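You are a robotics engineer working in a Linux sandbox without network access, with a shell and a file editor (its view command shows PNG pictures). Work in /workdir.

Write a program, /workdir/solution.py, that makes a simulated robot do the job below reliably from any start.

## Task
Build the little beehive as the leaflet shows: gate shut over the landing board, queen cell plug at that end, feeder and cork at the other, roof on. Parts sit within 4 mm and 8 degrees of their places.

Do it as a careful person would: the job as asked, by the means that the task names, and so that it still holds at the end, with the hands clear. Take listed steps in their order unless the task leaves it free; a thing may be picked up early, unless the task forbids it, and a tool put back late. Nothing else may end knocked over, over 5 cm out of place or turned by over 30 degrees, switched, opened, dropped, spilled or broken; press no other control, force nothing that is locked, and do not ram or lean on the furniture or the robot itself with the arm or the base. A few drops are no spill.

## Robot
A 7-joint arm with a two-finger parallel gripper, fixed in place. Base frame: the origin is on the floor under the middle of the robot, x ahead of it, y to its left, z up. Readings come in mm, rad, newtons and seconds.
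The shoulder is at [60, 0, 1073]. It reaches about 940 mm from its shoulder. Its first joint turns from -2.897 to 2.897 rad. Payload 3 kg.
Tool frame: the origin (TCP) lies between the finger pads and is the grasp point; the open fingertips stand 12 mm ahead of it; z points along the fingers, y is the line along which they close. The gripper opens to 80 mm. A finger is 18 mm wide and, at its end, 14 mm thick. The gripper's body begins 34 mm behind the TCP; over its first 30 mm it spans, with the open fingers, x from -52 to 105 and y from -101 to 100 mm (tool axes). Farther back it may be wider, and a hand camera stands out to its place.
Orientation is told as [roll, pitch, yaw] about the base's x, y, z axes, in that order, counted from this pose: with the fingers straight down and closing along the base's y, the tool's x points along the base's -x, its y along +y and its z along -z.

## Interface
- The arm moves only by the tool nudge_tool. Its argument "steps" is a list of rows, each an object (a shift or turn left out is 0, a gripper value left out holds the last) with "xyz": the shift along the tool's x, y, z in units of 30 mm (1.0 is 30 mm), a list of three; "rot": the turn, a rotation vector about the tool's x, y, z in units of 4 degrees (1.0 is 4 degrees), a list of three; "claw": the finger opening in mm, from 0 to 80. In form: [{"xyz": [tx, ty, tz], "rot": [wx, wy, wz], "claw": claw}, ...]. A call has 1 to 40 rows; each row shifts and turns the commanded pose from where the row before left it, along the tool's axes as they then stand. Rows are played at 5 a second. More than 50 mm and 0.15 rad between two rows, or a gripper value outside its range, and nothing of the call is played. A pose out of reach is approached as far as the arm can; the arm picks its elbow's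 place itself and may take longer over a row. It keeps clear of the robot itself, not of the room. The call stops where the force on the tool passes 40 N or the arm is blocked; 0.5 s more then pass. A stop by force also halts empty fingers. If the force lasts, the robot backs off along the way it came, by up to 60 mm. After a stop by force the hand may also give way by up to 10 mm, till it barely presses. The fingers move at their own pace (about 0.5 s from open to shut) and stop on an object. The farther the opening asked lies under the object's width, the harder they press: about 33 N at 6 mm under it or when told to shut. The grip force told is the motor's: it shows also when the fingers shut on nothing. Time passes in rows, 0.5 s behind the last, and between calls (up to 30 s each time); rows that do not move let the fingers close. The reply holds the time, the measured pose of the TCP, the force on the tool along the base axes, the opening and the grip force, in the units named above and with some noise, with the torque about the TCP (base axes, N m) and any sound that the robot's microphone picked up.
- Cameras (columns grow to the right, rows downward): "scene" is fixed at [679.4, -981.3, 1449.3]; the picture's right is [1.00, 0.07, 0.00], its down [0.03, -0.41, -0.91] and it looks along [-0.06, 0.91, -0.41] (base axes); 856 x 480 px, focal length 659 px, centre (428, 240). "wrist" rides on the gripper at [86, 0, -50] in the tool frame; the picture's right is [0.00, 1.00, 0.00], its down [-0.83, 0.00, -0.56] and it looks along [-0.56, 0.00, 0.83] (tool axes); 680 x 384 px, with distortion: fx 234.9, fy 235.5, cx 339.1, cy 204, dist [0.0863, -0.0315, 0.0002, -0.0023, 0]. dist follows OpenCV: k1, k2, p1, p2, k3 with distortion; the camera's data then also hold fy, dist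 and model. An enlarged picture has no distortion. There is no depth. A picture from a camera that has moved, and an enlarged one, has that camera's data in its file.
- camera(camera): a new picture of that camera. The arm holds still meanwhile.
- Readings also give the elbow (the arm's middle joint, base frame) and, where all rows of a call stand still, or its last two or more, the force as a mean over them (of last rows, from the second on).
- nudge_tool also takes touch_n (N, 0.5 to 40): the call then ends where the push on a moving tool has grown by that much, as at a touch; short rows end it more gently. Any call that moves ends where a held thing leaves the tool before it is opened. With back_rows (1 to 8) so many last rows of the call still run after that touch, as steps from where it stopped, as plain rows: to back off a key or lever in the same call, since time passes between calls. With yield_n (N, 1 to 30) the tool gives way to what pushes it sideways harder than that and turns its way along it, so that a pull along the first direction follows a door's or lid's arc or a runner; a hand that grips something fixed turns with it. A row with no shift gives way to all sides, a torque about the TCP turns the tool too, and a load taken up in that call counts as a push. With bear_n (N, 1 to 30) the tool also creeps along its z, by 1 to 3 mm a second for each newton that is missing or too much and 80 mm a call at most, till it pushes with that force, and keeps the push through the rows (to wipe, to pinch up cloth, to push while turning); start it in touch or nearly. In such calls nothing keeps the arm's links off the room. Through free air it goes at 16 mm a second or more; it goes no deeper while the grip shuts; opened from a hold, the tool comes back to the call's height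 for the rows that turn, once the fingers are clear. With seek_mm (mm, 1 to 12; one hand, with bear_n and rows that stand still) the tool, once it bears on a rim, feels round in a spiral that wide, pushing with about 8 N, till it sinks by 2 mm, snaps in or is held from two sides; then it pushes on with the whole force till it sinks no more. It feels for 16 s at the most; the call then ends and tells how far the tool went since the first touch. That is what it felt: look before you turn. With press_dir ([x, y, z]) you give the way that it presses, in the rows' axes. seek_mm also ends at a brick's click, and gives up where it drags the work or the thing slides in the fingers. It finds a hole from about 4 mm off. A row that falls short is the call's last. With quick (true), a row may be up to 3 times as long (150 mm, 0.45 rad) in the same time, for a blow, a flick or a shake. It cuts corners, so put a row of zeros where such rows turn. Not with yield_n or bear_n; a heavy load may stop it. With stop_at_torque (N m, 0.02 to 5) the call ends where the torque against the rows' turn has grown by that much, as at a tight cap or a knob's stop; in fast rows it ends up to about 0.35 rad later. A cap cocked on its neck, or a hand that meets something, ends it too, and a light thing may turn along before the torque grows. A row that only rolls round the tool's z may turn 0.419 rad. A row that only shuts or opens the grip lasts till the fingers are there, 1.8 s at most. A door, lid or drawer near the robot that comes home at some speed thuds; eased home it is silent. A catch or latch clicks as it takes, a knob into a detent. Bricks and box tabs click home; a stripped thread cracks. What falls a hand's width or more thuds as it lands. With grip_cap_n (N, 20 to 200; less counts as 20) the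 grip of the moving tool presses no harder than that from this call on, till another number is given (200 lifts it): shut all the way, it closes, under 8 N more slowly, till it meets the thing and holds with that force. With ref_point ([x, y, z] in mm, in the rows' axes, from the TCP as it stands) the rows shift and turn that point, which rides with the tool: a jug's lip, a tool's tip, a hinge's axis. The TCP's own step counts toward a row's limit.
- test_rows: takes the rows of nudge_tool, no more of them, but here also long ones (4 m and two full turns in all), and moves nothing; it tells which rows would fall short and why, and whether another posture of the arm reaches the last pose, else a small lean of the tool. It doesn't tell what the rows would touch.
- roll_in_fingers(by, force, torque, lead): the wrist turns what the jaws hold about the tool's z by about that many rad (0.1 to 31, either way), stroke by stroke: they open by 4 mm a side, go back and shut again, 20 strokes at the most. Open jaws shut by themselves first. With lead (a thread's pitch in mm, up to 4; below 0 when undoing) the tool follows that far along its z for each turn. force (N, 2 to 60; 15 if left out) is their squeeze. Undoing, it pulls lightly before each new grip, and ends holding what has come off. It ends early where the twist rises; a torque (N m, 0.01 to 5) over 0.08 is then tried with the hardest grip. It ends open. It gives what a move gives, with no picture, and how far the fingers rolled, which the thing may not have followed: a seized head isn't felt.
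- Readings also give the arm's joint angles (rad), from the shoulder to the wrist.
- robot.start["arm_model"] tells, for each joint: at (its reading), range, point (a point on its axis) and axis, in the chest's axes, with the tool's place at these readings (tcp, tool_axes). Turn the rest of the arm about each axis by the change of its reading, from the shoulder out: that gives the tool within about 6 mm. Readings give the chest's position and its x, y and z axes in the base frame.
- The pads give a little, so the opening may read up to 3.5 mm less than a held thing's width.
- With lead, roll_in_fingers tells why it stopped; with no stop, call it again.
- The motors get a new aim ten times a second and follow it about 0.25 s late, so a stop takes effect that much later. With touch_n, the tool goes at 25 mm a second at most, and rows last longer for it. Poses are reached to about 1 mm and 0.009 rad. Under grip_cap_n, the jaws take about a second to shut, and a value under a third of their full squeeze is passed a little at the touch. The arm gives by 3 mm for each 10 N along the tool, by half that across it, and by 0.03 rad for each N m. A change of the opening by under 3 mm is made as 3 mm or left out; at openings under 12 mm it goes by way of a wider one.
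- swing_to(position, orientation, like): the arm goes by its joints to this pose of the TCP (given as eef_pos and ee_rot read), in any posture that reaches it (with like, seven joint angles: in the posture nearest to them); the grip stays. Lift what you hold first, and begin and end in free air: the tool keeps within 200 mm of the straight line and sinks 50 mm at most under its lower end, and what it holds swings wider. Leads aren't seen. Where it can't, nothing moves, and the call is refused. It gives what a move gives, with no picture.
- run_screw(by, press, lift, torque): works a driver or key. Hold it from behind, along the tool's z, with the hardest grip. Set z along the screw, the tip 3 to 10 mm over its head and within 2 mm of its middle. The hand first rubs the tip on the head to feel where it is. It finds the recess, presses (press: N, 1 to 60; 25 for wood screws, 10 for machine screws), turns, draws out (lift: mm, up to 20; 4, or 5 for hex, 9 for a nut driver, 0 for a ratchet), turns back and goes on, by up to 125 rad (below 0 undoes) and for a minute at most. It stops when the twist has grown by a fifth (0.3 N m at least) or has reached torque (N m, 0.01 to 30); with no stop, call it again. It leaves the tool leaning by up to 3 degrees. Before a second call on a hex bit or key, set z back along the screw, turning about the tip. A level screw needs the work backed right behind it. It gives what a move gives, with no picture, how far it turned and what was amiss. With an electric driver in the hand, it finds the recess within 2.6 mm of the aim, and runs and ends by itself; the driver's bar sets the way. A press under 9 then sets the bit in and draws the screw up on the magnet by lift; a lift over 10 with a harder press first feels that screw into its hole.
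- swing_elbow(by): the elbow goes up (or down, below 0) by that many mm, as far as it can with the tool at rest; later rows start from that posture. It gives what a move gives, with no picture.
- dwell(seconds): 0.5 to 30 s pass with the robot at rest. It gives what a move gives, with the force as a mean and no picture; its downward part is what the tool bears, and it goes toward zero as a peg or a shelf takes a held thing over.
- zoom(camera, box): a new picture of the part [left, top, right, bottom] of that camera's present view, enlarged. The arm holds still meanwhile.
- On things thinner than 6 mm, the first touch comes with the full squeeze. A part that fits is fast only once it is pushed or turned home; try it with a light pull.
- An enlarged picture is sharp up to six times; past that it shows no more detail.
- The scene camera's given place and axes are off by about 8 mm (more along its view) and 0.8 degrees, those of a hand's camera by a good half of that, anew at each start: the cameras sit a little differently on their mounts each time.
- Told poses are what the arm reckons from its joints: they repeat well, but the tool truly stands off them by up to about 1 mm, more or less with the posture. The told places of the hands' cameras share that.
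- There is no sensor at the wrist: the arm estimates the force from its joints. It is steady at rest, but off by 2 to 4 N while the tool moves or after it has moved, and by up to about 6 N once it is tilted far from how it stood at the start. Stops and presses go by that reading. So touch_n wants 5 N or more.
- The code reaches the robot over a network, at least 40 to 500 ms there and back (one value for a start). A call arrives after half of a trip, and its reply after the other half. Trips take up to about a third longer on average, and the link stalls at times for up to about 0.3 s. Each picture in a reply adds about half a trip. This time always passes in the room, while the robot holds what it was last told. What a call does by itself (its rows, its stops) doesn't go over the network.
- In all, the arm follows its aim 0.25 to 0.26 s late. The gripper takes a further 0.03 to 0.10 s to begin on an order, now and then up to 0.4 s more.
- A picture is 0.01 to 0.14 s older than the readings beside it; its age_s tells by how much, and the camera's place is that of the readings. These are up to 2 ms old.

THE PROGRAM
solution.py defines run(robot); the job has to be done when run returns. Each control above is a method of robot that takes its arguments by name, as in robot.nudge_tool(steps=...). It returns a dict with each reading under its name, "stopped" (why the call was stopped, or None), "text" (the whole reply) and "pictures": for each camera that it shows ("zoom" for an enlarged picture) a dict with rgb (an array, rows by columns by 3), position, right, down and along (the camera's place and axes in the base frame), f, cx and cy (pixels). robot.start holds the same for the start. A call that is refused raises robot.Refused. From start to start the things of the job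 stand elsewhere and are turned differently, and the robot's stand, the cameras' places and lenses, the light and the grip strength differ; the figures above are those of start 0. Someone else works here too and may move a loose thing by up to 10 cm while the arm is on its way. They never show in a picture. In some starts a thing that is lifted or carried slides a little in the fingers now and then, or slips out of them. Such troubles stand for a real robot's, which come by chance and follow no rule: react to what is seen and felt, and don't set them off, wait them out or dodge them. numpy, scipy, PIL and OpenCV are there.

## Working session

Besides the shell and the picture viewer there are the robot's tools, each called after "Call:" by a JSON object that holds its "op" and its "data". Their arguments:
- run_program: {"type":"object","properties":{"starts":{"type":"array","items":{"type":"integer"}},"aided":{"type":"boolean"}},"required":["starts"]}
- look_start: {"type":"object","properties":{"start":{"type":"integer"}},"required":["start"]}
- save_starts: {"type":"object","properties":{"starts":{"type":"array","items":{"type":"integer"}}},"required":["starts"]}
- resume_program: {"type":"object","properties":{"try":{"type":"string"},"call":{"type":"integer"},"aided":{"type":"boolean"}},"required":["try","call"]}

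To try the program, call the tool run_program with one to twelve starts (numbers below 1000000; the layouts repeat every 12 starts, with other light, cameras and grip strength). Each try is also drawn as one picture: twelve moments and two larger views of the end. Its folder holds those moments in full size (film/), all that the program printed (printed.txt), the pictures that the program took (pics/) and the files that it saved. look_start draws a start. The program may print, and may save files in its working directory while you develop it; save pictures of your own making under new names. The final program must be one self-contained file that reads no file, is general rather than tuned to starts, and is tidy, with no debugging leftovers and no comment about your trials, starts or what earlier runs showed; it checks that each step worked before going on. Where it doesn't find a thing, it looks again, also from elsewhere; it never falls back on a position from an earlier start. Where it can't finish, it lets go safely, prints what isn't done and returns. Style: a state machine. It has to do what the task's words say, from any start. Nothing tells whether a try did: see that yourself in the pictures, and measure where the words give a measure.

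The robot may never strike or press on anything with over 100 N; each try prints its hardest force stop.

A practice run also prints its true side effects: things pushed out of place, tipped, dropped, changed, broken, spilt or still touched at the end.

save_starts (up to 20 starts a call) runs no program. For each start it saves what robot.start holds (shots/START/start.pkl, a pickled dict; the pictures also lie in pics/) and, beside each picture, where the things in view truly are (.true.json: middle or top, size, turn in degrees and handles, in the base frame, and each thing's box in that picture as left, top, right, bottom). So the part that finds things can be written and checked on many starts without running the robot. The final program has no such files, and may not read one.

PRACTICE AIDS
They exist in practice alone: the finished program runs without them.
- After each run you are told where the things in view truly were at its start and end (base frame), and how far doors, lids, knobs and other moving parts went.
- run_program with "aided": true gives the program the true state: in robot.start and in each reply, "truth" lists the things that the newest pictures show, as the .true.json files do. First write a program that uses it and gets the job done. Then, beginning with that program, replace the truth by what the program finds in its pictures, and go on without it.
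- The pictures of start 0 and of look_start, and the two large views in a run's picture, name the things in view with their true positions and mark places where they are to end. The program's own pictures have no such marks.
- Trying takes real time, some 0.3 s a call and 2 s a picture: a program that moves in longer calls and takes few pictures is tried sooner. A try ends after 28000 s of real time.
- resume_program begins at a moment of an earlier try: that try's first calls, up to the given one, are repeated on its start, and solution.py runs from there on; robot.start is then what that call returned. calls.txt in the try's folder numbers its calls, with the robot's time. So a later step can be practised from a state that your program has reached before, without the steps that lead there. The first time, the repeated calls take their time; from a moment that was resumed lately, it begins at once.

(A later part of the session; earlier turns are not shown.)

Call:
{"op": "run_program", "data": {"starts": [161,154,168,169,170,171,172,173,174,175,176,177]}}

```text
start 161: the program ran to its end; ended at 1239 s after 602 calls; force stops 0; side effects: none; picture: runs/041_start161/film.png
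truly, at the start (base frame, mm): hive floor middle [471.0, 363.0, 816.0], turned -46.0 degrees; notched side wall middle [350.0, 477.0, 790.0], turned -45.0 degrees; notched side wall middle [400.0, 527.0, 790.0], turned -45.0 degrees; blue end wall middle [449.0, 576.0, 804.0], turned -45.0 degrees; entrance wall middle [286.0, 414.0, 804.0], turned -45.0 degrees; wax frame middle [177.0, 552.0, 782.0], turned -45.0 degrees; wax frame middle [223.0, 598.0, 782.0], turned -45.0 degrees; wax frame middle [269.0, 643.0, 782.0], turned -45.0 degrees; red feeder middle [381.0, 735.0, 782.0], turned -171.0 degrees; entrance gate middle [589.0, 206.0, 745.0], turned 115.0 degrees; cover board middle [630.0, 315.0, 748.0], turned 58.0 degrees; cover board middle [688.0, 156.0, 748.0], turned -45.0 degrees; queen cell plug middle [575.0, 85.0, 750.0], turned -136.0 degrees; cork stopper middle [661.0, 39.0, 773.0], turned -45.0 degrees; hive roof middle [905.0, 221.0, 766.0], turned 21.0 degrees
truly, at the end (base frame, mm): hive floor middle [471.0, 363.0, 816.0], turned -46.0 degrees; notched side wall middle [527.0, 325.0, 814.0], turned -136.0 degrees; entrance wall middle [425.0, 319.0, 828.0], turned -47.0 degrees; entrance gate middle [416.0, 311.0, 809.0], turned -47.0 degrees; cover board middle [504.0, 394.0, 864.0], turned 134.0 degrees; cover board middle [460.0, 352.0, 864.0], turned -46.0 degrees; hive roof middle [481.0, 374.0, 897.0], turned 134.0 degrees; leaflet middle [678.0, 597.0, 873.0], turned -43.0 degrees
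Setback: the roof is not where it was
The hive is built.

start 154: the program ran to its end; ended at 1484 s after 777 calls; force stops 0; side effects: none; picture: runs/041_start154/film.png
truly, at the start (base frame, mm): hive floor middle [618.0, 310.0, 816.0], turned -44.0 degrees; notched side wall middle [456.0, 442.0, 790.0], turned -45.0 degrees; notched side wall middle [506.0, 491.0, 790.0], turned -45.0 degrees; blue end wall middle [555.0, 541.0, 804.0], turned -45.0 degrees; entrance wall middle [392.0, 378.0, 804.0], turned -45.0 degrees; wax frame middle [283.0, 516.0, 782.0], turned -45.0 degrees; wax frame middle [329.0, 562.0, 782.0], turned -45.0 degrees; wax frame middle [375.0, 608.0, 782.0], turned -45.0 degrees; red feeder middle [543.0, 712.0, 782.0], turned -143.0 degrees; entrance gate middle [511.0, 184.0, 745.0], turned -64.0 degrees; cover board middle [765.0, 247.0, 748.0], turned 48.0 degrees; cover board middle [799.0, 79.0, 748.0], turned -45.0 degrees; queen cell plug middle [645.0, 98.0, 750.0], turned 123.0 degrees; cork stopper middle [767.0, 4.0, 773.0], turned -45.0 degrees; hive roof middle [922.0, 180.0, 766.0], turned 47.0 degrees
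truly, at the end (base frame, mm): hive floor middle [616.0, 308.0, 816.0], turned -44.0 degrees; notched side wall middle [673.0, 273.0, 814.0], turned -134.0 degrees; entrance wall middle [571.0, 263.0, 828.0], turned -44.0 degrees; entrance gate middle [563.0, 255.0, 809.0], turned -44.0 degrees; cover board middle [647.0, 340.0, 864.0], turned 136.0 degrees; cover board middle [605.0, 297.0, 864.0], turned -44.0 degrees; hive roof middle [627.0, 318.0, 897.0], turned 136.0 degrees; leaflet middle [884.0, 548.0, 873.0], turned -48.0 degrees
Setback: the arm did not arrive (stopped in row 11: the held thing left the tool; the commanded pose is now the measured one)
Setback: the queen cell plug slipped out of the fingers
Setback: the queen cell plug slipped out of the fingers
Setback: the arm did not arrive (stopped in row 16: the held thing left the tool; the commanded pose is now the measured one)
Setback: the queen cell plug slipped out of the fingers
The hive is built.

start 168: the program ran to its end; ended at 1001 s after 564 calls; force stops 0; side effects: none; picture: runs/041_start168/film.png
truly, at the start (base frame, mm): hive floor middle [561.0, 330.0, 816.0], turned 138.0 degrees; notched side wall middle [385.0, 442.0, 790.0], turned -45.0 degrees; notched side wall middle [435.0, 491.0, 790.0], turned -45.0 degrees; blue end wall middle [484.0, 541.0, 804.0], turned -45.0 degrees; entrance wall middle [322.0, 378.0, 804.0], turned -45.0 degrees; wax frame middle [212.0, 516.0, 782.0], turned -45.0 degrees; wax frame middle [258.0, 562.0, 782.0], turned -45.0 degrees; wax frame middle [304.0, 608.0, 782.0], turned -45.0 degrees; red feeder middle [578.0, 576.0, 782.0], turned 152.0 degrees; entrance gate middle [546.0, 170.0, 758.0], turned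 125.0 degrees; cover board middle [752.0, 325.0, 748.0], turned 49.0 degrees; cover board middle [733.0, 103.0, 748.0], turned -43.0 degrees; queen cell plug middle [624.0, 75.0, 750.0], turned 152.0 degrees; cork stopper middle [697.0, 4.0, 773.0], turned -45.0 degrees; hive roof middle [891.0, 187.0, 766.0], turned -114.0 degrees
truly, at the end (base frame, mm): hive floor middle [564.0, 333.0, 816.0], turned 139.0 degrees; notched side wall middle [604.0, 279.0, 814.0], turned -131.0 degrees; blue end wall middle [506.0, 266.0, 828.0], turned -41.0 degrees; cover board middle [535.0, 300.0, 864.0], turned 138.0 degrees; cover board middle [574.0, 345.0, 864.0], turned -41.0 degrees; hive roof middle [555.0, 321.0, 897.0], turned -41.0 degrees; leaflet middle [789.0, 600.0, 873.0], turned -50.0 degrees
The hive is built.

start 169: the program ran to its end; ended at 927 s after 584 calls; force stops 0; side effects: none; picture: runs/041_start169/film.png
truly, at the start (base frame, mm): hive floor middle [546.0, 502.0, 816.0], turned 133.0 degrees; notched side wall middle [315.0, 513.0, 790.0], turned -45.0 degrees; notched side wall middle [364.0, 562.0, 790.0], turned -45.0 degrees; blue end wall middle [414.0, 612.0, 804.0], turned -45.0 degrees; entrance wall middle [251.0, 449.0, 804.0], turned -45.0 degrees; wax frame middle [141.0, 587.0, 782.0], turned -45.0 degrees; wax frame middle [187.0, 633.0, 782.0], turned -45.0 degrees; wax frame middle [233.0, 679.0, 782.0], turned -45.0 degrees; red feeder middle [361.0, 796.0, 782.0], turned 46.0 degrees; entrance gate middle [422.0, 303.0, 745.0], turned 102.0 degrees; cover board middle [604.0, 321.0, 748.0], turned 12.0 degrees; cover board middle [713.0, 121.0, 748.0], turned -25.0 degrees; queen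 cell plug middle [504.0, 255.0, 750.0], turned -117.0 degrees; cork stopper middle [626.0, 74.0, 773.0], turned -45.0 degrees; hive roof middle [890.0, 319.0, 766.0], turned -120.0 degrees
truly, at the end (base frame, mm): hive floor middle [550.0, 505.0, 816.0], turned 133.0 degrees; notched side wall middle [584.0, 447.0, 814.0], turned 43.0 degrees; blue end wall middle [484.0, 444.0, 828.0], turned -47.0 degrees; cover board middle [560.0, 516.0, 864.0], turned 133.0 degrees; cover board middle [517.0, 475.0, 864.0], turned 133.0 degrees; hive roof middle [538.0, 494.0, 897.0], turned -47.0 degrees; leaflet middle [716.0, 677.0, 873.0], turned -41.0 degrees
The hive is built.

start 170: the program ran to its end; ended at 1241 s after 700 calls; force stops 0; side effects: none; picture: runs/041_start170/film.png
truly, at the start (base frame, mm): hive floor middle [491.0, 392.0, 816.0], turned 125.0 degrees; notched side wall middle [315.0, 513.0, 790.0], turned -45.0 degrees; notched side wall middle [364.0, 562.0, 790.0], turned -45.0 degrees; blue end wall middle [414.0, 612.0, 804.0], turned -45.0 degrees; entrance wall middle [251.0, 449.0, 804.0], turned -45.0 degrees; wax frame middle [141.0, 587.0, 782.0], turned -45.0 degrees; wax frame middle [187.0, 633.0, 782.0], turned -45.0 degrees; wax frame middle [233.0, 679.0, 782.0], turned -45.0 degrees; red feeder middle [367.0, 839.0, 782.0], turned 175.0 degrees; entrance gate middle [410.0, 208.0, 745.0], turned -123.0 degrees; cover board middle [629.0, 274.0, 748.0], turned -144.0 degrees; cover board middle [680.0, 106.0, 748.0], turned 138.0 degrees; queen cell plug middle [497.0, 175.0, 750.0], turned 105.0 degrees; cork stopper middle [626.0, 74.0, 773.0], turned -45.0 degrees; hive roof middle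 [836.0, 241.0, 766.0], turned 42.0 degrees
truly, at the end (base frame, mm): hive floor middle [574.0, 549.0, 816.0], turned -177.0 degrees; notched side wall middle [509.0, 531.0, 814.0], turned -87.0 degrees; notched side wall middle [640.0, 538.0, 814.0], turned -87.0 degrees; blue end wall middle [579.0, 460.0, 828.0], turned 3.0 degrees; entrance wall middle [570.0, 613.0, 828.0], turned -177.0 degrees; wax frame middle [577.0, 580.0, 820.0], turned 4.0 degrees; wax frame middle [574.0, 549.0, 820.0], turned 3.0 degrees; wax frame middle [575.0, 519.0, 820.0], turned 3.0 degrees; red feeder middle [577.0, 489.0, 820.0], turned 3.0 degrees; cover board middle [629.0, 274.0, 748.0], turned -144.0 degrees; cover board middle [574.0, 552.0, 864.0], turned 179.0 degrees; queen cell plug middle [497.0, 175.0, 750.0], turned 105.0 degrees; cork stopper middle [626.0, 74.0, 773.0], turned -45.0 degrees; hive roof middle [836.0, 241.0, 766.0], turned 42.0 degrees; leaflet middle [684.0, 724.0, 873.0], turned -44.0 degrees
Setback: the first cover does not get to its place
Setback: the first cover does not get to its place
Setback: the first cover does not get to its place
Setback: the first cover does not get to its place
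Setback: the first cover does not get to its place
Setback: the first cover does not get to its place
Setback: the first cover does not get to its place
Setback: the first cover does not get to its place
Setback: the first cover does not get to its place
Not done: first cover, second cover, queen cell plug, cork, roof

start 171: the program ran to its end; ended at 1167 s after 526 calls; force stops 0; side effects: none; picture: runs/041_start171/film.png
truly, at the start (base frame, mm): hive floor middle [593.0, 309.0, 816.0], turned -43.0 degrees; notched side wall middle [421.0, 407.0, 790.0], turned -45.0 degrees; notched side wall middle [470.0, 456.0, 790.0], turned -45.0 degrees; blue end wall middle [520.0, 506.0, 804.0], turned -45.0 degrees; entrance wall middle [357.0, 343.0, 804.0], turned -45.0 degrees; wax frame middle [247.0, 481.0, 782.0], turned -45.0 degrees; wax frame middle [293.0, 527.0, 782.0], turned -45.0 degrees; wax frame middle [339.0, 573.0, 782.0], turned -45.0 degrees; red feeder middle [521.0, 683.0, 782.0], turned -63.0 degrees; entrance gate middle [676.0, 123.0, 745.0], turned 54.0 degrees; cover board middle [780.0, 259.0, 748.0], turned 47.0 degrees; cover board middle [817.0, 43.0, 748.0], turned -52.0 degrees; queen cell plug middle [534.0, 156.0, 750.0], turned 77.0 degrees; cork stopper middle [732.0, -32.0, 773.0], turned -45.0 degrees; hive roof middle [917.0, 177.0, 766.0], turned -54.0 degrees
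truly, at the end (base frame, mm): hive floor middle [592.0, 308.0, 816.0], turned -43.0 degrees; notched side wall middle [650.0, 273.0, 814.0], turned -133.0 degrees; notched side wall middle [553.0, 363.0, 814.0], turned -133.0 degrees; blue end wall middle [652.0, 372.0, 828.0], turned 137.0 degrees; entrance wall middle [548.0, 261.0, 828.0], turned -43.0 degrees; wax frame middle [571.0, 285.0, 820.0], turned -43.0 degrees; wax frame middle [591.0, 306.0, 820.0], turned -43.0 degrees; wax frame middle [613.0, 329.0, 820.0], turned -43.0 degrees; red feeder middle [645.0, 467.0, 750.0], turned -49.0 degrees; entrance gate middle [540.0, 252.0, 809.0], turned -43.0 degrees; cover board middle [780.0, 259.0, 748.0], turned 47.0 degrees; cover board middle [817.0, 43.0, 748.0], turned -52.0 degrees; queen cell plug middle [534.0, 156.0, 750.0], turned 77.0 degrees; cork stopper middle [732.0, -32.0, 773.0], turned -45.0 degrees; hive roof middle [917.0, 177.0, 766.0], turned -54.0 degrees; leaflet middle [817.0, 549.0, 873.0], turned -43.0 degrees
Setback: the arm did not arrive (stopped in row 4: the held thing left the tool; the commanded pose is now the measured one)
Setback: the first side wall slipped out of the fingers
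Setback: the arm did not arrive (stopped in row 4: the held thing left the tool; the commanded pose is now the measured one)
Setback: the first side wall slipped out of the fingers
Setback: the arm did not arrive (stopped in row 12: the held thing left the tool; the commanded pose is now the measured one)
Setback: the feeder slipped out of the fingers
Setback: there is no grip on the feeder
Setback: there is no grip on the feeder
Setback: there is no grip on the feeder
Setback: there is no grip on the feeder
Setback: there is no grip on the feeder
Setback: there is no grip on the feeder
Setback: there is no grip on the feeder
Not done: feeder, first cover, second cover, queen cell plug, cork, roof

start 172: the program ran to its end; ended at 1431 s after 685 calls; force stops 0; side effects: none; picture: runs/041_start172/film.png
truly, at the start (base frame, mm): hive floor middle [522.0, 311.0, 816.0], turned -43.0 degrees; notched side wall middle [385.0, 442.0, 790.0], turned -45.0 degrees; notched side wall middle [435.0, 491.0, 790.0], turned -45.0 degrees; blue end wall middle [484.0, 541.0, 804.0], turned -45.0 degrees; entrance wall middle [322.0, 378.0, 804.0], turned -45.0 degrees; wax frame middle [212.0, 516.0, 782.0], turned -45.0 degrees; wax frame middle [258.0, 562.0, 782.0], turned -45.0 degrees; wax frame middle [304.0, 608.0, 782.0], turned -45.0 degrees; red feeder middle [389.0, 726.0, 782.0], turned 120.0 degrees; entrance gate middle [552.0, 142.0, 785.0], turned -45.0 degrees; cover board middle [693.0, 244.0, 748.0], turned 40.0 degrees; cover board middle [758.0, 42.0, 748.0], turned -37.0 degrees; queen cell plug middle [578.0, 189.0, 750.0], turned -175.0 degrees; cork stopper middle [697.0, 4.0, 773.0], turned -45.0 degrees; hive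 roof middle [924.0, 161.0, 766.0], turned -60.0 degrees
truly, at the end (base frame, mm): hive floor middle [523.0, 310.0, 816.0], turned -43.0 degrees; notched side wall middle [581.0, 276.0, 814.0], turned -133.0 degrees; entrance wall middle [480.0, 264.0, 828.0], turned -43.0 degrees; entrance gate middle [471.0, 255.0, 809.0], turned -43.0 degrees; cover board middle [512.0, 299.0, 864.0], turned 137.0 degrees; cover board middle [551.0, 342.0, 864.0], turned -43.0 degrees; hive roof middle [534.0, 321.0, 897.0], turned -43.0 degrees; leaflet middle [766.0, 556.0, 873.0], turned -55.0 degrees
Setback: the arm did not arrive (stopped in row 5: the held thing left the tool; the commanded pose is now the measured one)
Setback: the first frame slipped out of the fingers
Setback: the arm did not arrive (stopped in row 12: the held thing left the tool; the commanded pose is now the measured one)
Setback: the roof slipped out of the fingers
The hive is built.

start 173: the program ran to its end; ended at 1093 s after 658 calls; force stops 0; side effects: none; picture: runs/041_start173/film.png
truly, at the start (base frame, mm): hive floor middle [471.0, 363.0, 816.0], turned -46.0 degrees; notched side wall middle [350.0, 477.0, 790.0], turned -45.0 degrees; notched side wall middle [400.0, 527.0, 790.0], turned -45.0 degrees; blue end wall middle [449.0, 576.0, 804.0], turned -45.0 degrees; entrance wall middle [286.0, 414.0, 804.0], turned -45.0 degrees; wax frame middle [177.0, 552.0, 782.0], turned -45.0 degrees; wax frame middle [223.0, 598.0, 782.0], turned -45.0 degrees; wax frame middle [269.0, 643.0, 782.0], turned -45.0 degrees; red feeder middle [381.0, 735.0, 782.0], turned -171.0 degrees; entrance gate middle [589.0, 206.0, 745.0], turned 115.0 degrees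; cover board middle [630.0, 315.0, 748.0], turned 58.0 degrees; cover board middle [688.0, 156.0, 748.0], turned -45.0 degrees; queen cell plug middle [575.0, 85.0, 750.0], turned -136.0 degrees; cork stopper middle [661.0, 39.0, 773.0], turned -45.0 degrees; hive roof middle [905.0, 221.0, 766.0], turned 21.0 degrees
truly, at the end (base frame, mm): hive floor middle [438.0, 302.0, 816.0], turned -46.0 degrees; notched side wall middle [494.0, 265.0, 814.0], turned 44.0 degrees; entrance wall middle [392.0, 259.0, 828.0], turned -46.0 degrees; entrance gate middle [384.0, 250.0, 809.0], turned -46.0 degrees; cover board middle [426.0, 292.0, 864.0], turned 134.0 degrees; cover board middle [471.0, 333.0, 864.0], turned -46.0 degrees; hive roof middle [449.0, 313.0, 897.0], turned 134.0 degrees; leaflet middle [678.0, 597.0, 873.0], turned -43.0 degrees
Setback: the hive is not where it was
The hive is built.

start 174: the program ran to its end; ended at 951 s after 553 calls; force stops 0; side effects: none; picture: runs/041_start174/film.png
truly, at the start (base frame, mm): hive floor middle [538.0, 376.0, 816.0], turned -39.0 degrees; notched side wall middle [385.0, 513.0, 790.0], turned -45.0 degrees; notched side wall middle [435.0, 562.0, 790.0], turned -45.0 degrees; blue end wall middle [484.0, 612.0, 804.0], turned -45.0 degrees; entrance wall middle [322.0, 449.0, 804.0], turned -45.0 degrees; wax frame middle [212.0, 587.0, 782.0], turned -45.0 degrees; wax frame middle [258.0, 633.0, 782.0], turned -45.0 degrees; wax frame middle [304.0, 679.0, 782.0], turned -45.0 degrees; red feeder middle [400.0, 771.0, 782.0], turned -179.0 degrees; entrance gate middle [449.0, 237.0, 745.0], turned 88.0 degrees; cover board middle [674.0, 297.0, 748.0], turned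 48.0 degrees; cover board middle [762.0, 104.0, 748.0], turned -45.0 degrees; queen cell plug middle [609.0, 148.0, 750.0], turned -95.0 degrees; cork stopper middle [697.0, 74.0, 773.0], turned -45.0 degrees; hive roof middle [851.0, 246.0, 766.0], turned 45.0 degrees
truly, at the end (base frame, mm): hive floor middle [536.0, 375.0, 816.0], turned -40.0 degrees; notched side wall middle [596.0, 344.0, 814.0], turned -130.0 degrees; entrance wall middle [497.0, 326.0, 828.0], turned -40.0 degrees; entrance gate middle [489.0, 317.0, 809.0], turned -40.0 degrees; cover board middle [564.0, 410.0, 864.0], turned 140.0 degrees; cover board middle [527.0, 363.0, 864.0], turned -40.0 degrees; hive roof middle [546.0, 386.0, 897.0], turned 140.0 degrees
The hive is built.

start 175: the program ran to its end; ended at 2507 s after 847 calls; force stops 0; side effects: hive gate on the floor; picture: runs/041_start175/film.png
truly, at the start (base frame, mm): hive floor middle [576.0, 298.0, 816.0], turned -61.0 degrees; notched side wall middle [421.0, 407.0, 790.0], turned -45.0 degrees; notched side wall middle [470.0, 456.0, 790.0], turned -45.0 degrees; blue end wall middle [520.0, 506.0, 804.0], turned -45.0 degrees; entrance wall middle [357.0, 343.0, 804.0], turned -45.0 degrees; wax frame middle [247.0, 481.0, 782.0], turned -45.0 degrees; wax frame middle [293.0, 527.0, 782.0], turned -45.0 degrees; wax frame middle [339.0, 573.0, 782.0], turned -45.0 degrees; red feeder middle [420.0, 707.0, 782.0], turned -109.0 degrees; entrance gate middle [433.0, 188.0, 745.0], turned -115.0 degrees; cover board middle [708.0, 199.0, 748.0], turned 47.0 degrees; cover board middle [754.0, 49.0, 748.0], turned -58.0 degrees; queen cell plug middle [560.0, 97.0, 750.0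], turned -119.0 degrees; cork stopper middle [732.0, -32.0, 773.0], turned -45.0 degrees; hive roof middle [907.0, 164.0, 766.0], turned 156.0 degrees
truly, at the end (base frame, mm): hive floor middle [576.0, 297.0, 816.0], turned -60.0 degrees; notched side wall middle [622.0, 248.0, 814.0], turned 30.0 degrees; notched side wall middle [556.0, 362.0, 814.0], turned -150.0 degrees; blue end wall middle [653.0, 342.0, 828.0], turned -61.0 degrees; entrance wall middle [520.0, 265.0, 828.0], turned -60.0 degrees; wax frame middle [247.0, 481.0, 782.0], turned -45.0 degrees; wax frame middle [293.0, 527.0, 782.0], turned -45.0 degrees; wax frame middle [339.0, 573.0, 782.0], turned -45.0 degrees; red feeder middle [420.0, 707.0, 782.0], turned -109.0 degrees; cover board middle [708.0, 199.0, 748.0], turned 47.0 degrees; cover board middle [754.0, 49.0, 748.0], turned -58.0 degrees; queen cell plug middle [560.0, 97.0, 750.0], turned -119.0 degrees; cork stopper middle [732.0, -32.0, 773.0], turned -45.0 degrees; hive roof middle [907.0, 164.0, 766.0], turned 156.0 degrees; leaflet middle [763.0, 546.0, 873.0], turned -31.0 degrees
Setback: the arm did not arrive (stopped in row 4: the held thing left the tool; the commanded pose is now the measured one)
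Setback: the gate slipped out of the fingers
Setback: the gate is not in sight
Setback: the gate is not in sight
Setback: the gate is not in sight
Setback: the gate is not in sight
Setback: there is no grip on the gate
Setback: the gate is not where it was
Setback: the gate is not in sight
Not done: gate, first frame, second frame, third frame, feeder, first cover, second cover, queen cell plug, cork, roof

start 176: the program ran to its end; ended at 902 s after 569 calls; force stops 0; side effects: none; picture: runs/041_start176/film.png
truly, at the start (base frame, mm): hive floor middle [663.0, 384.0, 816.0], turned -134.0 degrees; notched side wall middle [421.0, 407.0, 790.0], turned -45.0 degrees; notched side wall middle [470.0, 456.0, 790.0], turned -45.0 degrees; blue end wall middle [520.0, 506.0, 804.0], turned -45.0 degrees; entrance wall middle [357.0, 343.0, 804.0], turned -45.0 degrees; wax frame middle [247.0, 481.0, 782.0], turned -45.0 degrees; wax frame middle [293.0, 527.0, 782.0], turned -45.0 degrees; wax frame middle [339.0, 573.0, 782.0], turned -45.0 degrees; red feeder middle [419.0, 663.0, 782.0], turned 125.0 degrees; entrance gate middle [513.0, 227.0, 745.0], turned -40.0 degrees; cover board middle [706.0, 157.0, 748.0], turned 47.0 degrees; cover board middle [774.0, 11.0, 748.0], turned -49.0 degrees; queen cell plug middle [591.0, 157.0, 750.0], turned -166.0 degrees; cork stopper middle [732.0, -32.0, 773.0], turned -45.0 degrees; hive roof middle [928.0, 114.0, 766.0], turned -55.0 degrees
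truly, at the end (base frame, mm): hive floor middle [660.0, 385.0, 816.0], turned -134.0 degrees; notched side wall middle [625.0, 327.0, 814.0], turned -44.0 degrees; blue end wall middle [724.0, 323.0, 828.0], turned -134.0 degrees; cover board middle [649.0, 395.0, 864.0], turned 46.0 degrees; cover board middle [692.0, 354.0, 864.0], turned -134.0 degrees; hive roof middle [670.0, 374.0, 897.0], turned -134.0 degrees; leaflet middle [856.0, 538.0, 873.0], turned -45.0 degrees
The hive is built.

start 177: the program ran to its end; ended at 882 s after 547 calls; force stops 0; side effects: none; picture: runs/041_start177/film.png
truly, at the start (base frame, mm): hive floor middle [586.0, -35.0, 816.0], turned -89.0 degrees; notched side wall middle [585.0, 140.0, 790.0], turned -90.0 degrees; notched side wall middle [655.0, 140.0, 790.0], turned -90.0 degrees; blue end wall middle [725.0, 140.0, 804.0], turned -90.0 degrees; entrance wall middle [495.0, 140.0, 804.0], turned -90.0 degrees; wax frame middle [515.0, 315.0, 782.0], turned -90.0 degrees; wax frame middle [580.0, 315.0, 782.0], turned -90.0 degrees; wax frame middle [645.0, 315.0, 782.0], turned -90.0 degrees; red feeder middle [878.0, 373.0, 782.0], turned -34.0 degrees; entrance gate middle [561.0, -196.0, 745.0], turned 130.0 degrees; cover board middle [665.0, -212.0, 748.0], turned 24.0 degrees; cover board middle [575.0, -397.0, 748.0], turned -95.0 degrees; queen cell plug middle [523.0, -280.0, 750.0], turned 121.0 degrees; cork stopper middle [495.0, -390.0, 773.0], turned -90.0 degrees; hive roof middle [759.0, -495.0, 766.0], turned 45.0 degrees
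truly, at the end (base frame, mm): hive floor middle [584.0, -36.0, 816.0], turned -90.0 degrees; notched side wall middle [598.0, -102.0, 814.0], turned -180.0 degrees; entrance wall middle [521.0, -36.0, 828.0], turned -90.0 degrees; entrance gate middle [508.0, -37.0, 809.0], turned -90.0 degrees; cover board middle [568.0, -36.0, 864.0], turned 90.0 degrees; cover board middle [628.0, -37.0, 864.0], turned -90.0 degrees; hive roof middle [598.0, -37.0, 897.0], turned 90.0 degrees; leaflet middle [952.0, 63.0, 873.0], turned -80.0 degrees
The hive is built.
```

```bash
cd /workdir; rm -rf src_041; cp -r src src_041; grep -n -E "confirm|haul|SETBACK|CHECKPOINT|stop: .*40|refind|refound" runs/041_start170/log.txt | cut -c1-170 | head -70
```

```text
26:[39 293s]   confirm hive 0.78 [-0.14 -0.06 -0.04]
31:[42 300s] CHECKPOINT 42 0 table 740.4
42:[54 321s]   confirm hive 0.84 [ 0.08 -0.2   0.05]
55:[68 348s]   confirm hive 0.78 [ 0.45 -0.11 -0.04]
58:[68 348s] CHECKPOINT 68 1 table 740.4
69:[80 369s]   confirm hive 0.82 [-0.33  0.21  0.01]
82:[94 398s]   confirm hive 0.78 [-0.57 -0.83  0.27]
85:[94 398s] CHECKPOINT 94 2 table 740.4
94:[105 425s]   confirm hive 0.81 [ 0.    0.43 -0.07]
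123:[129 476s]   confirm hive 0.77 [-0.16 -0.28  0.02]
126:[129 477s] CHECKPOINT 129 3 table 740.4
135:[140 498s]   confirm hive 0.74 [-0.31 -0.16 -0.  ]
151:[156 530s]   confirm hive 0.74 [ 0.16 -0.09  0.04]
154:[156 531s] CHECKPOINT 156 4 table 740.4
180:[198 651s]   confirm hive 0.81 [ 0.28  0.9  -0.05]
192:[215 684s]   confirm hive 0.69 [0.47 0.49 0.22]
196:[215 701s] CHECKPOINT 215 5 table 740.4
205:[226 723s]   confirm hive 0.76 [-0.26 -0.34 -0.01]
230:[248 762s]   confirm hive 0.6 [0.35 0.42 0.1 ]
233:[251 768s]   confirm hive 0.77 [ 0.06 -0.05  0.04]
236:[261 783s]   confirm hive 0.64 [-0.26 -0.09 -0.01]
239:[261 786s] CHECKPOINT 261 6 table 740.4
248:[272 806s]   confirm hive 0.73 [-0.   -0.11 -0.07]
267:[290 844s]   confirm hive 0.74 [ 0.37 -2.08 -0.08]
270:[290 845s] CHECKPOINT 290 7 table 740.4
279:[301 864s]   confirm hive 0.7 [-0.61  0.05 -0.04]
301:[321 902s]   confirm hive 0.71 [ 0.3  -0.53  0.14]
304:[321 903s] CHECKPOINT 321 8 table 740.4
330:[351 959s]   confirm hive 0.63 [-0.4  -0.35 -0.1 ]
344:[367 992s]   confirm hive 0.62 [-0.09 -0.09 -0.11]
347:[370 1002s]   confirm hive 0.68 [0.26 0.26 0.03]
350:[380 1021s]   confirm hive 0.71 [-0.31 -0.34 -0.04]
353:[380 1024s] CHECKPOINT 380 9 table 740.4
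362:[391 1046s]   confirm hive 0.66 [0.09 0.06 0.06]
373:[405 1073s]   confirm hive 0.62 [-0.16  0.33  0.1 ]
376:[408 1085s]   confirm hive 0.75 [0.32 0.16 0.02]
379:[418 1105s]   confirm hive 0.62 [ -1.98 -12.19   3.38]
382:[421 1115s]   confirm hive 0.74 [-0.05 -0.04  0.03]
385:[431 1133s]   confirm hive 0.62 [ -0.22 -12.29   3.42]
388:[434 1145s]   confirm hive 0.75 [-0.02  0.19 -0.01]
391:[444 1163s]   confirm hive 0.62 [ -0.11 -11.33   3.43]
394:[447 1171s]   confirm hive 0.73 [-0.35 -0.16 -0.02]
397:[457 1189s]   confirm hive 0.62 [ -0.21 -11.63   3.4 ]
400:[460 1197s]   confirm hive 0.74 [-0.04 -0.01 -0.03]
403:[470 1217s]   confirm hive 0.62 [ -0.36 -10.63   3.02]
406:[473 1230s]   confirm hive 0.74 [-0.28  0.03  0.01]
409:[483 1251s]   confirm hive 0.62 [ -0.33 -11.97   3.08]
412:[486 1261s]   confirm hive 0.75 [0.   0.04 0.05]
415:[496 1281s]   confirm hive 0.6 [ -0.04 -10.8    3.01]
418:[499 1290s]   confirm hive 0.74 [ 0.21 -0.19  0.04]
421:[509 1314s]   confirm hive 0.59 [ -0.79 -10.26   3.13]
424:[512 1323s]   confirm hive 0.74 [ 0.1  -0.2   0.06]
427:[522 1341s]   confirm hive 0.61 [-1.06 -9.81  3.23]
430:[525 1347s]   confirm hive 0.73 [-0.1  -0.29 -0.04]
433:[535 1368s]   confirm hive 0.59 [ -0.98 -10.63   3.48]
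436:[538 1376s]   confirm hive 0.74 [-0.25 -0.46  0.06]
439:[548 1397s]   confirm hive 0.61 [-0.98 -9.89  3.54]
442:[551 1408s]   confirm hive 0.75 [-0.18 -0.1  -0.05]
445:[561 1426s]   confirm hive 0.62 [ -0.58 -10.39   3.48]
448:[564 1432s]   confirm hive 0.75 [-0.08 -0.48 -0.02]
451:[574 1450s]   confirm hive 0.61 [ -0.64 -10.53   3.77]
454:[577 1459s]   confirm hive 0.74 [-0.17 -0.34  0.04]
457:[587 1478s]   confirm hive 0.57 [-0.66 -8.49  3.42]
460:[590 1487s]   confirm hive 0.75 [-0.13 -0.47  0.06]
463:[600 1507s]   confirm hive 0.6 [  0.35 -10.35   3.63]
466:[603 1515s]   confirm hive 0.73 [-0.07 -0.24  0.03]
469:[613 1532s]   confirm hive 0.61 [-0.46 -9.44  3.44]
472:[616 1538s]   confirm hive 0.75 [-0.12 -0.35 -0.03]
475:[626 1554s]   confirm hive 0.62 [-0.77 -9.78  3.27]
477:[626 1555s] SETBACK  the first cover does not get to its place
```

View /workdir/runs/041_start170/film.png

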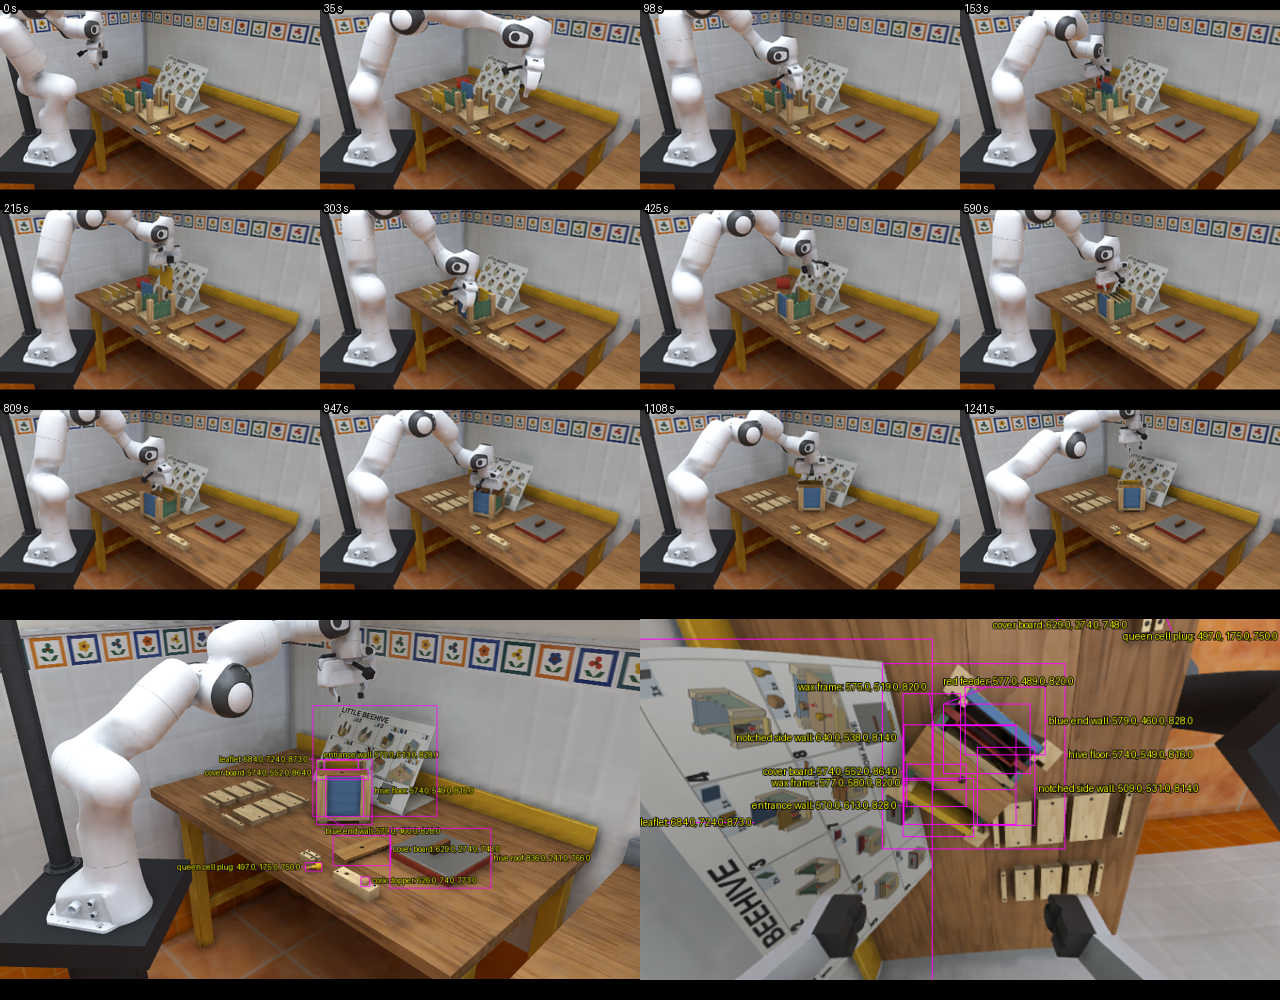

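```bash
cd /workdir; sed -n 353,392p runs/041_start170/log.txt | cut -c1-220; ls runs/041_start170/v40* runs/041_start170/v41*; python3 dev/mont.py 2 0.65 runs/041_start170/v405_check0_cover.jpg runs/041_start170/v405_check1_cover.jpg runs/041_start170/v418_check0_cover.jpg runs/041_start170/v418_check1_cover.jpg; grep -n -A14 "def cover_shape" src/20_parts.py;  grep -n -A22 "def side_shape" src/20_parts.py; grep -n -A14 "def hive_shape" src/20_parts.py
```

```text
[380 1024s] CHECKPOINT 380 9 table 740.4
[380 1024s] STATE locate first cover
[380 1025s] STATE plan first cover
[381 1028s]   route hold [-25.   0.  17.   0. 180.   0.] tool polar [  7.79 644.2  757.47   0.     0.   130.01] berth hive [ 39.71 580.31 877.74  -0.    -0.    85.98]
[381 1028s] STATE grasp first cover
[384 1031s]   sight cover 0.94 [ 0.15 -0.62 -0.52 -0.03  0.05 -0.01]
[387 1035s]   gap 56.1 squeeze 31.2
[389 1038s]   in hand 0.84 [-1.2  -0.58  0.68 -0.02 -0.51 -0.67]
[389 1038s] STATE carry first cover
[391 1046s]   confirm hive 0.66 [0.09 0.06 0.06]
[392 1048s] STATE insert first cover
[394 1050s]   in hand 0.82 [-1.16 -0.56  0.7   0.22 -0.5  -0.57]
[394 1051s]   anchor 0.66 [481.17 383.53 125.76]
[394 1051s]   line 55 miss [1.53 0.97] [ 1.37 -0.51 -0.63 -0.25 -0.26  0.33]
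[396 1055s]   in hand 0.83 [-1.2  -0.56  0.67  0.14 -0.47 -0.63]
[396 1057s]   anchor 0.65 [480.98 383.48 125.59]
[396 1057s]   line 8 miss [0.12 0.4 ] [-0.05  0.19  0.02  0.09  0.04  0.15]
[397 1059s]   down [0. 0. 0.] height 0.4 [-2.1  1.5  1.1]
[397 1059s] STATE release first cover
[400 1061s] STATE check first cover
[405 1073s]   confirm hive 0.62 [-0.16  0.33  0.1 ]
[405 1076s]   measure [0.38 0.31 0.8  0.74 0.8  0.74] [-0.26 17.57 -0.3 ] 0.7
[405 1077s] STATE shove first cover
[408 1085s]   confirm hive 0.75 [0.32 0.16 0.02]
[411 1091s]   shoved [-2.7 -1.1  0. ] [ 0.52 -0.29 -0.47  0.22  0.09  0.12]
[413 1093s] STATE check first cover
[418 1105s]   confirm hive 0.62 [ -1.98 -12.19   3.38]
[418 1107s]   measure [0.12 0.07 0.82 0.76 0.83 0.76] [ 0.05 12.73 -0.17] 3.5
[418 1108s] STATE shove first cover
[421 1115s]   confirm hive 0.74 [-0.05 -0.04  0.03]
[424 1121s]   shoved [-3.7 -1.3  2.6] [ 0.04 -0.34 -0.77  0.02 -0.15  0.2 ]
[426 1123s] STATE check first cover
[431 1133s]   confirm hive 0.62 [ -0.22 -12.29   3.42]
[431 1137s]   measure [0.07 0.23 0.82 0.75 0.82 0.75] [ 0.06 12.41 -0.07] 3.8
[431 1137s] STATE shove first cover
[434 1145s]   confirm hive 0.75 [-0.02  0.19 -0.01]
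[437 1152s]   shoved [-2.9 -2.6  0.7] [ 0.85 -0.1  -0.74  0.2   0.01  0.22]
[439 1154s] STATE check first cover
[444 1163s]   confirm hive 0.62 [ -0.11 -11.33   3.43]
[444 1165s]   measure [0.23 0.02 0.82 0.75 0.82 0.75] [-0.16 12.12 -0.39] 4.0
runs/041_start170/v405_check0_cover.jpg
runs/041_start170/v405_check1_cover.jpg
runs/041_start170/v418_check0_cover.jpg
runs/041_start170/v418_check1_cover.jpg
49:def cover_shape():
50-    lips = [box((72.6 * a, 80.6 * a), 57.1, (0, 8)) for a in SIGNS]
51-    return Shape(lips + [box(161.2, 57.1, (8, 15.8))], "oak", [disc(12, (8, 15.8))])
52-
53-
54-def roof_shape():
55-    solids = [box(181, 197, (24, 27.8), "metal"), box(167, 183, (21, 24)), box(69.6, 15.6, (27.8, 52), "teak")]
56-    for a in SIGNS:
57-        solids += [box((83.5 * a, 90.5 * a), 197, (0, 24)), box(167, (91.5 * a, 98.5 * a), (0, 24))]
58-    return Shape(solids, "rust", spacing=3)
59-
60-
61-def stand_shape():
62-    screws = [disc(6.3, (0, 21.5), x=15 * a, y=9 * b) for a in SIGNS for b in SIGNS]
63-    return Shape([box(50, (3.3 * a, 15 * a), (0, 21.5)) for a in SIGNS], "pine", screws, spacing=2)
20:def side_shape():
21-    ends = [-64.45] + [y + side for y in (-45, -15, 15, 45) for side in (-5.9, 5.9)] + [64.45]
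22-    teeth = [box(ends[k:k + 2], 10.8, (90, 99.8)) for k in range(0, 10, 2)]
23-    return Shape([box(128.9, 10.8, (0, 90))] + teeth, "green")
24-
25-
26-def entrance_shape():
27-    solids = [box(112.9, 10.8, (14, 127.9))]
28-    for a in SIGNS:
29-        solids += [box((13 * a, 56.45 * a), 10.8, (0, 14)),
30-                   box((18.8 * a, 26 * a), (-11.9, -5.4), (0, 55.7), "metal"),
31-                   box((13 * a, 26 * a), (-14.6, -11.9), (0, 55.7), "metal")]
32-    return Shape(solids, "yellow", spacing=2)
33-
34-
35-def frame_shape():
36-    bars = [box((49 * a, 55 * a), 14, (0, 75)) for a in SIGNS]
37-    return Shape(bars + [box(110, 13.9, (75, 83.8)), box(142, 9.8, (76, 83.8)),
38-                         box(98, 14, (0, 6)), box(98, 3, (6, 75), "wax")], "pine")
39-
40-
41-def feeder_shape():
42-    solids = [box(95, 15, (0, 2))]
11:def hive_shape():
12-    solids = [box(162, 178.2, (14, FLOOR_TOP)), box(100, (-119, -89.3), (16, FLOOR_TOP), "yellow")]
13-    post = [((57.3, 81), (65.3, 89.1)), ((72.3, 81), (59.3, 65.3)),
14-            ((51.3, 59.75), (59.3, 67.8)), ((51.3, 57.3), (80.3, 89.1))]
15-    for a, b, (x, y) in itertools.product(SIGNS, SIGNS, post):
16-        solids.append(box(np.multiply(x, a), np.multiply(y, b), (FLOOR_TOP, POST_TOP)))
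17-    return Shape(solids, "pine")
18-
19-
20-def side_shape():
21-    ends = [-64.45] + [y + side for y in (-45, -15, 15, 45) for side in (-5.9, 5.9)] + [64.45]
22-    teeth = [box(ends[k:k + 2], 10.8, (90, 99.8)) for k in range(0, 10, 2)]
23-    return Shape([box(128.9, 10.8, (0, 90))] + teeth, "green")
24-
25-
```

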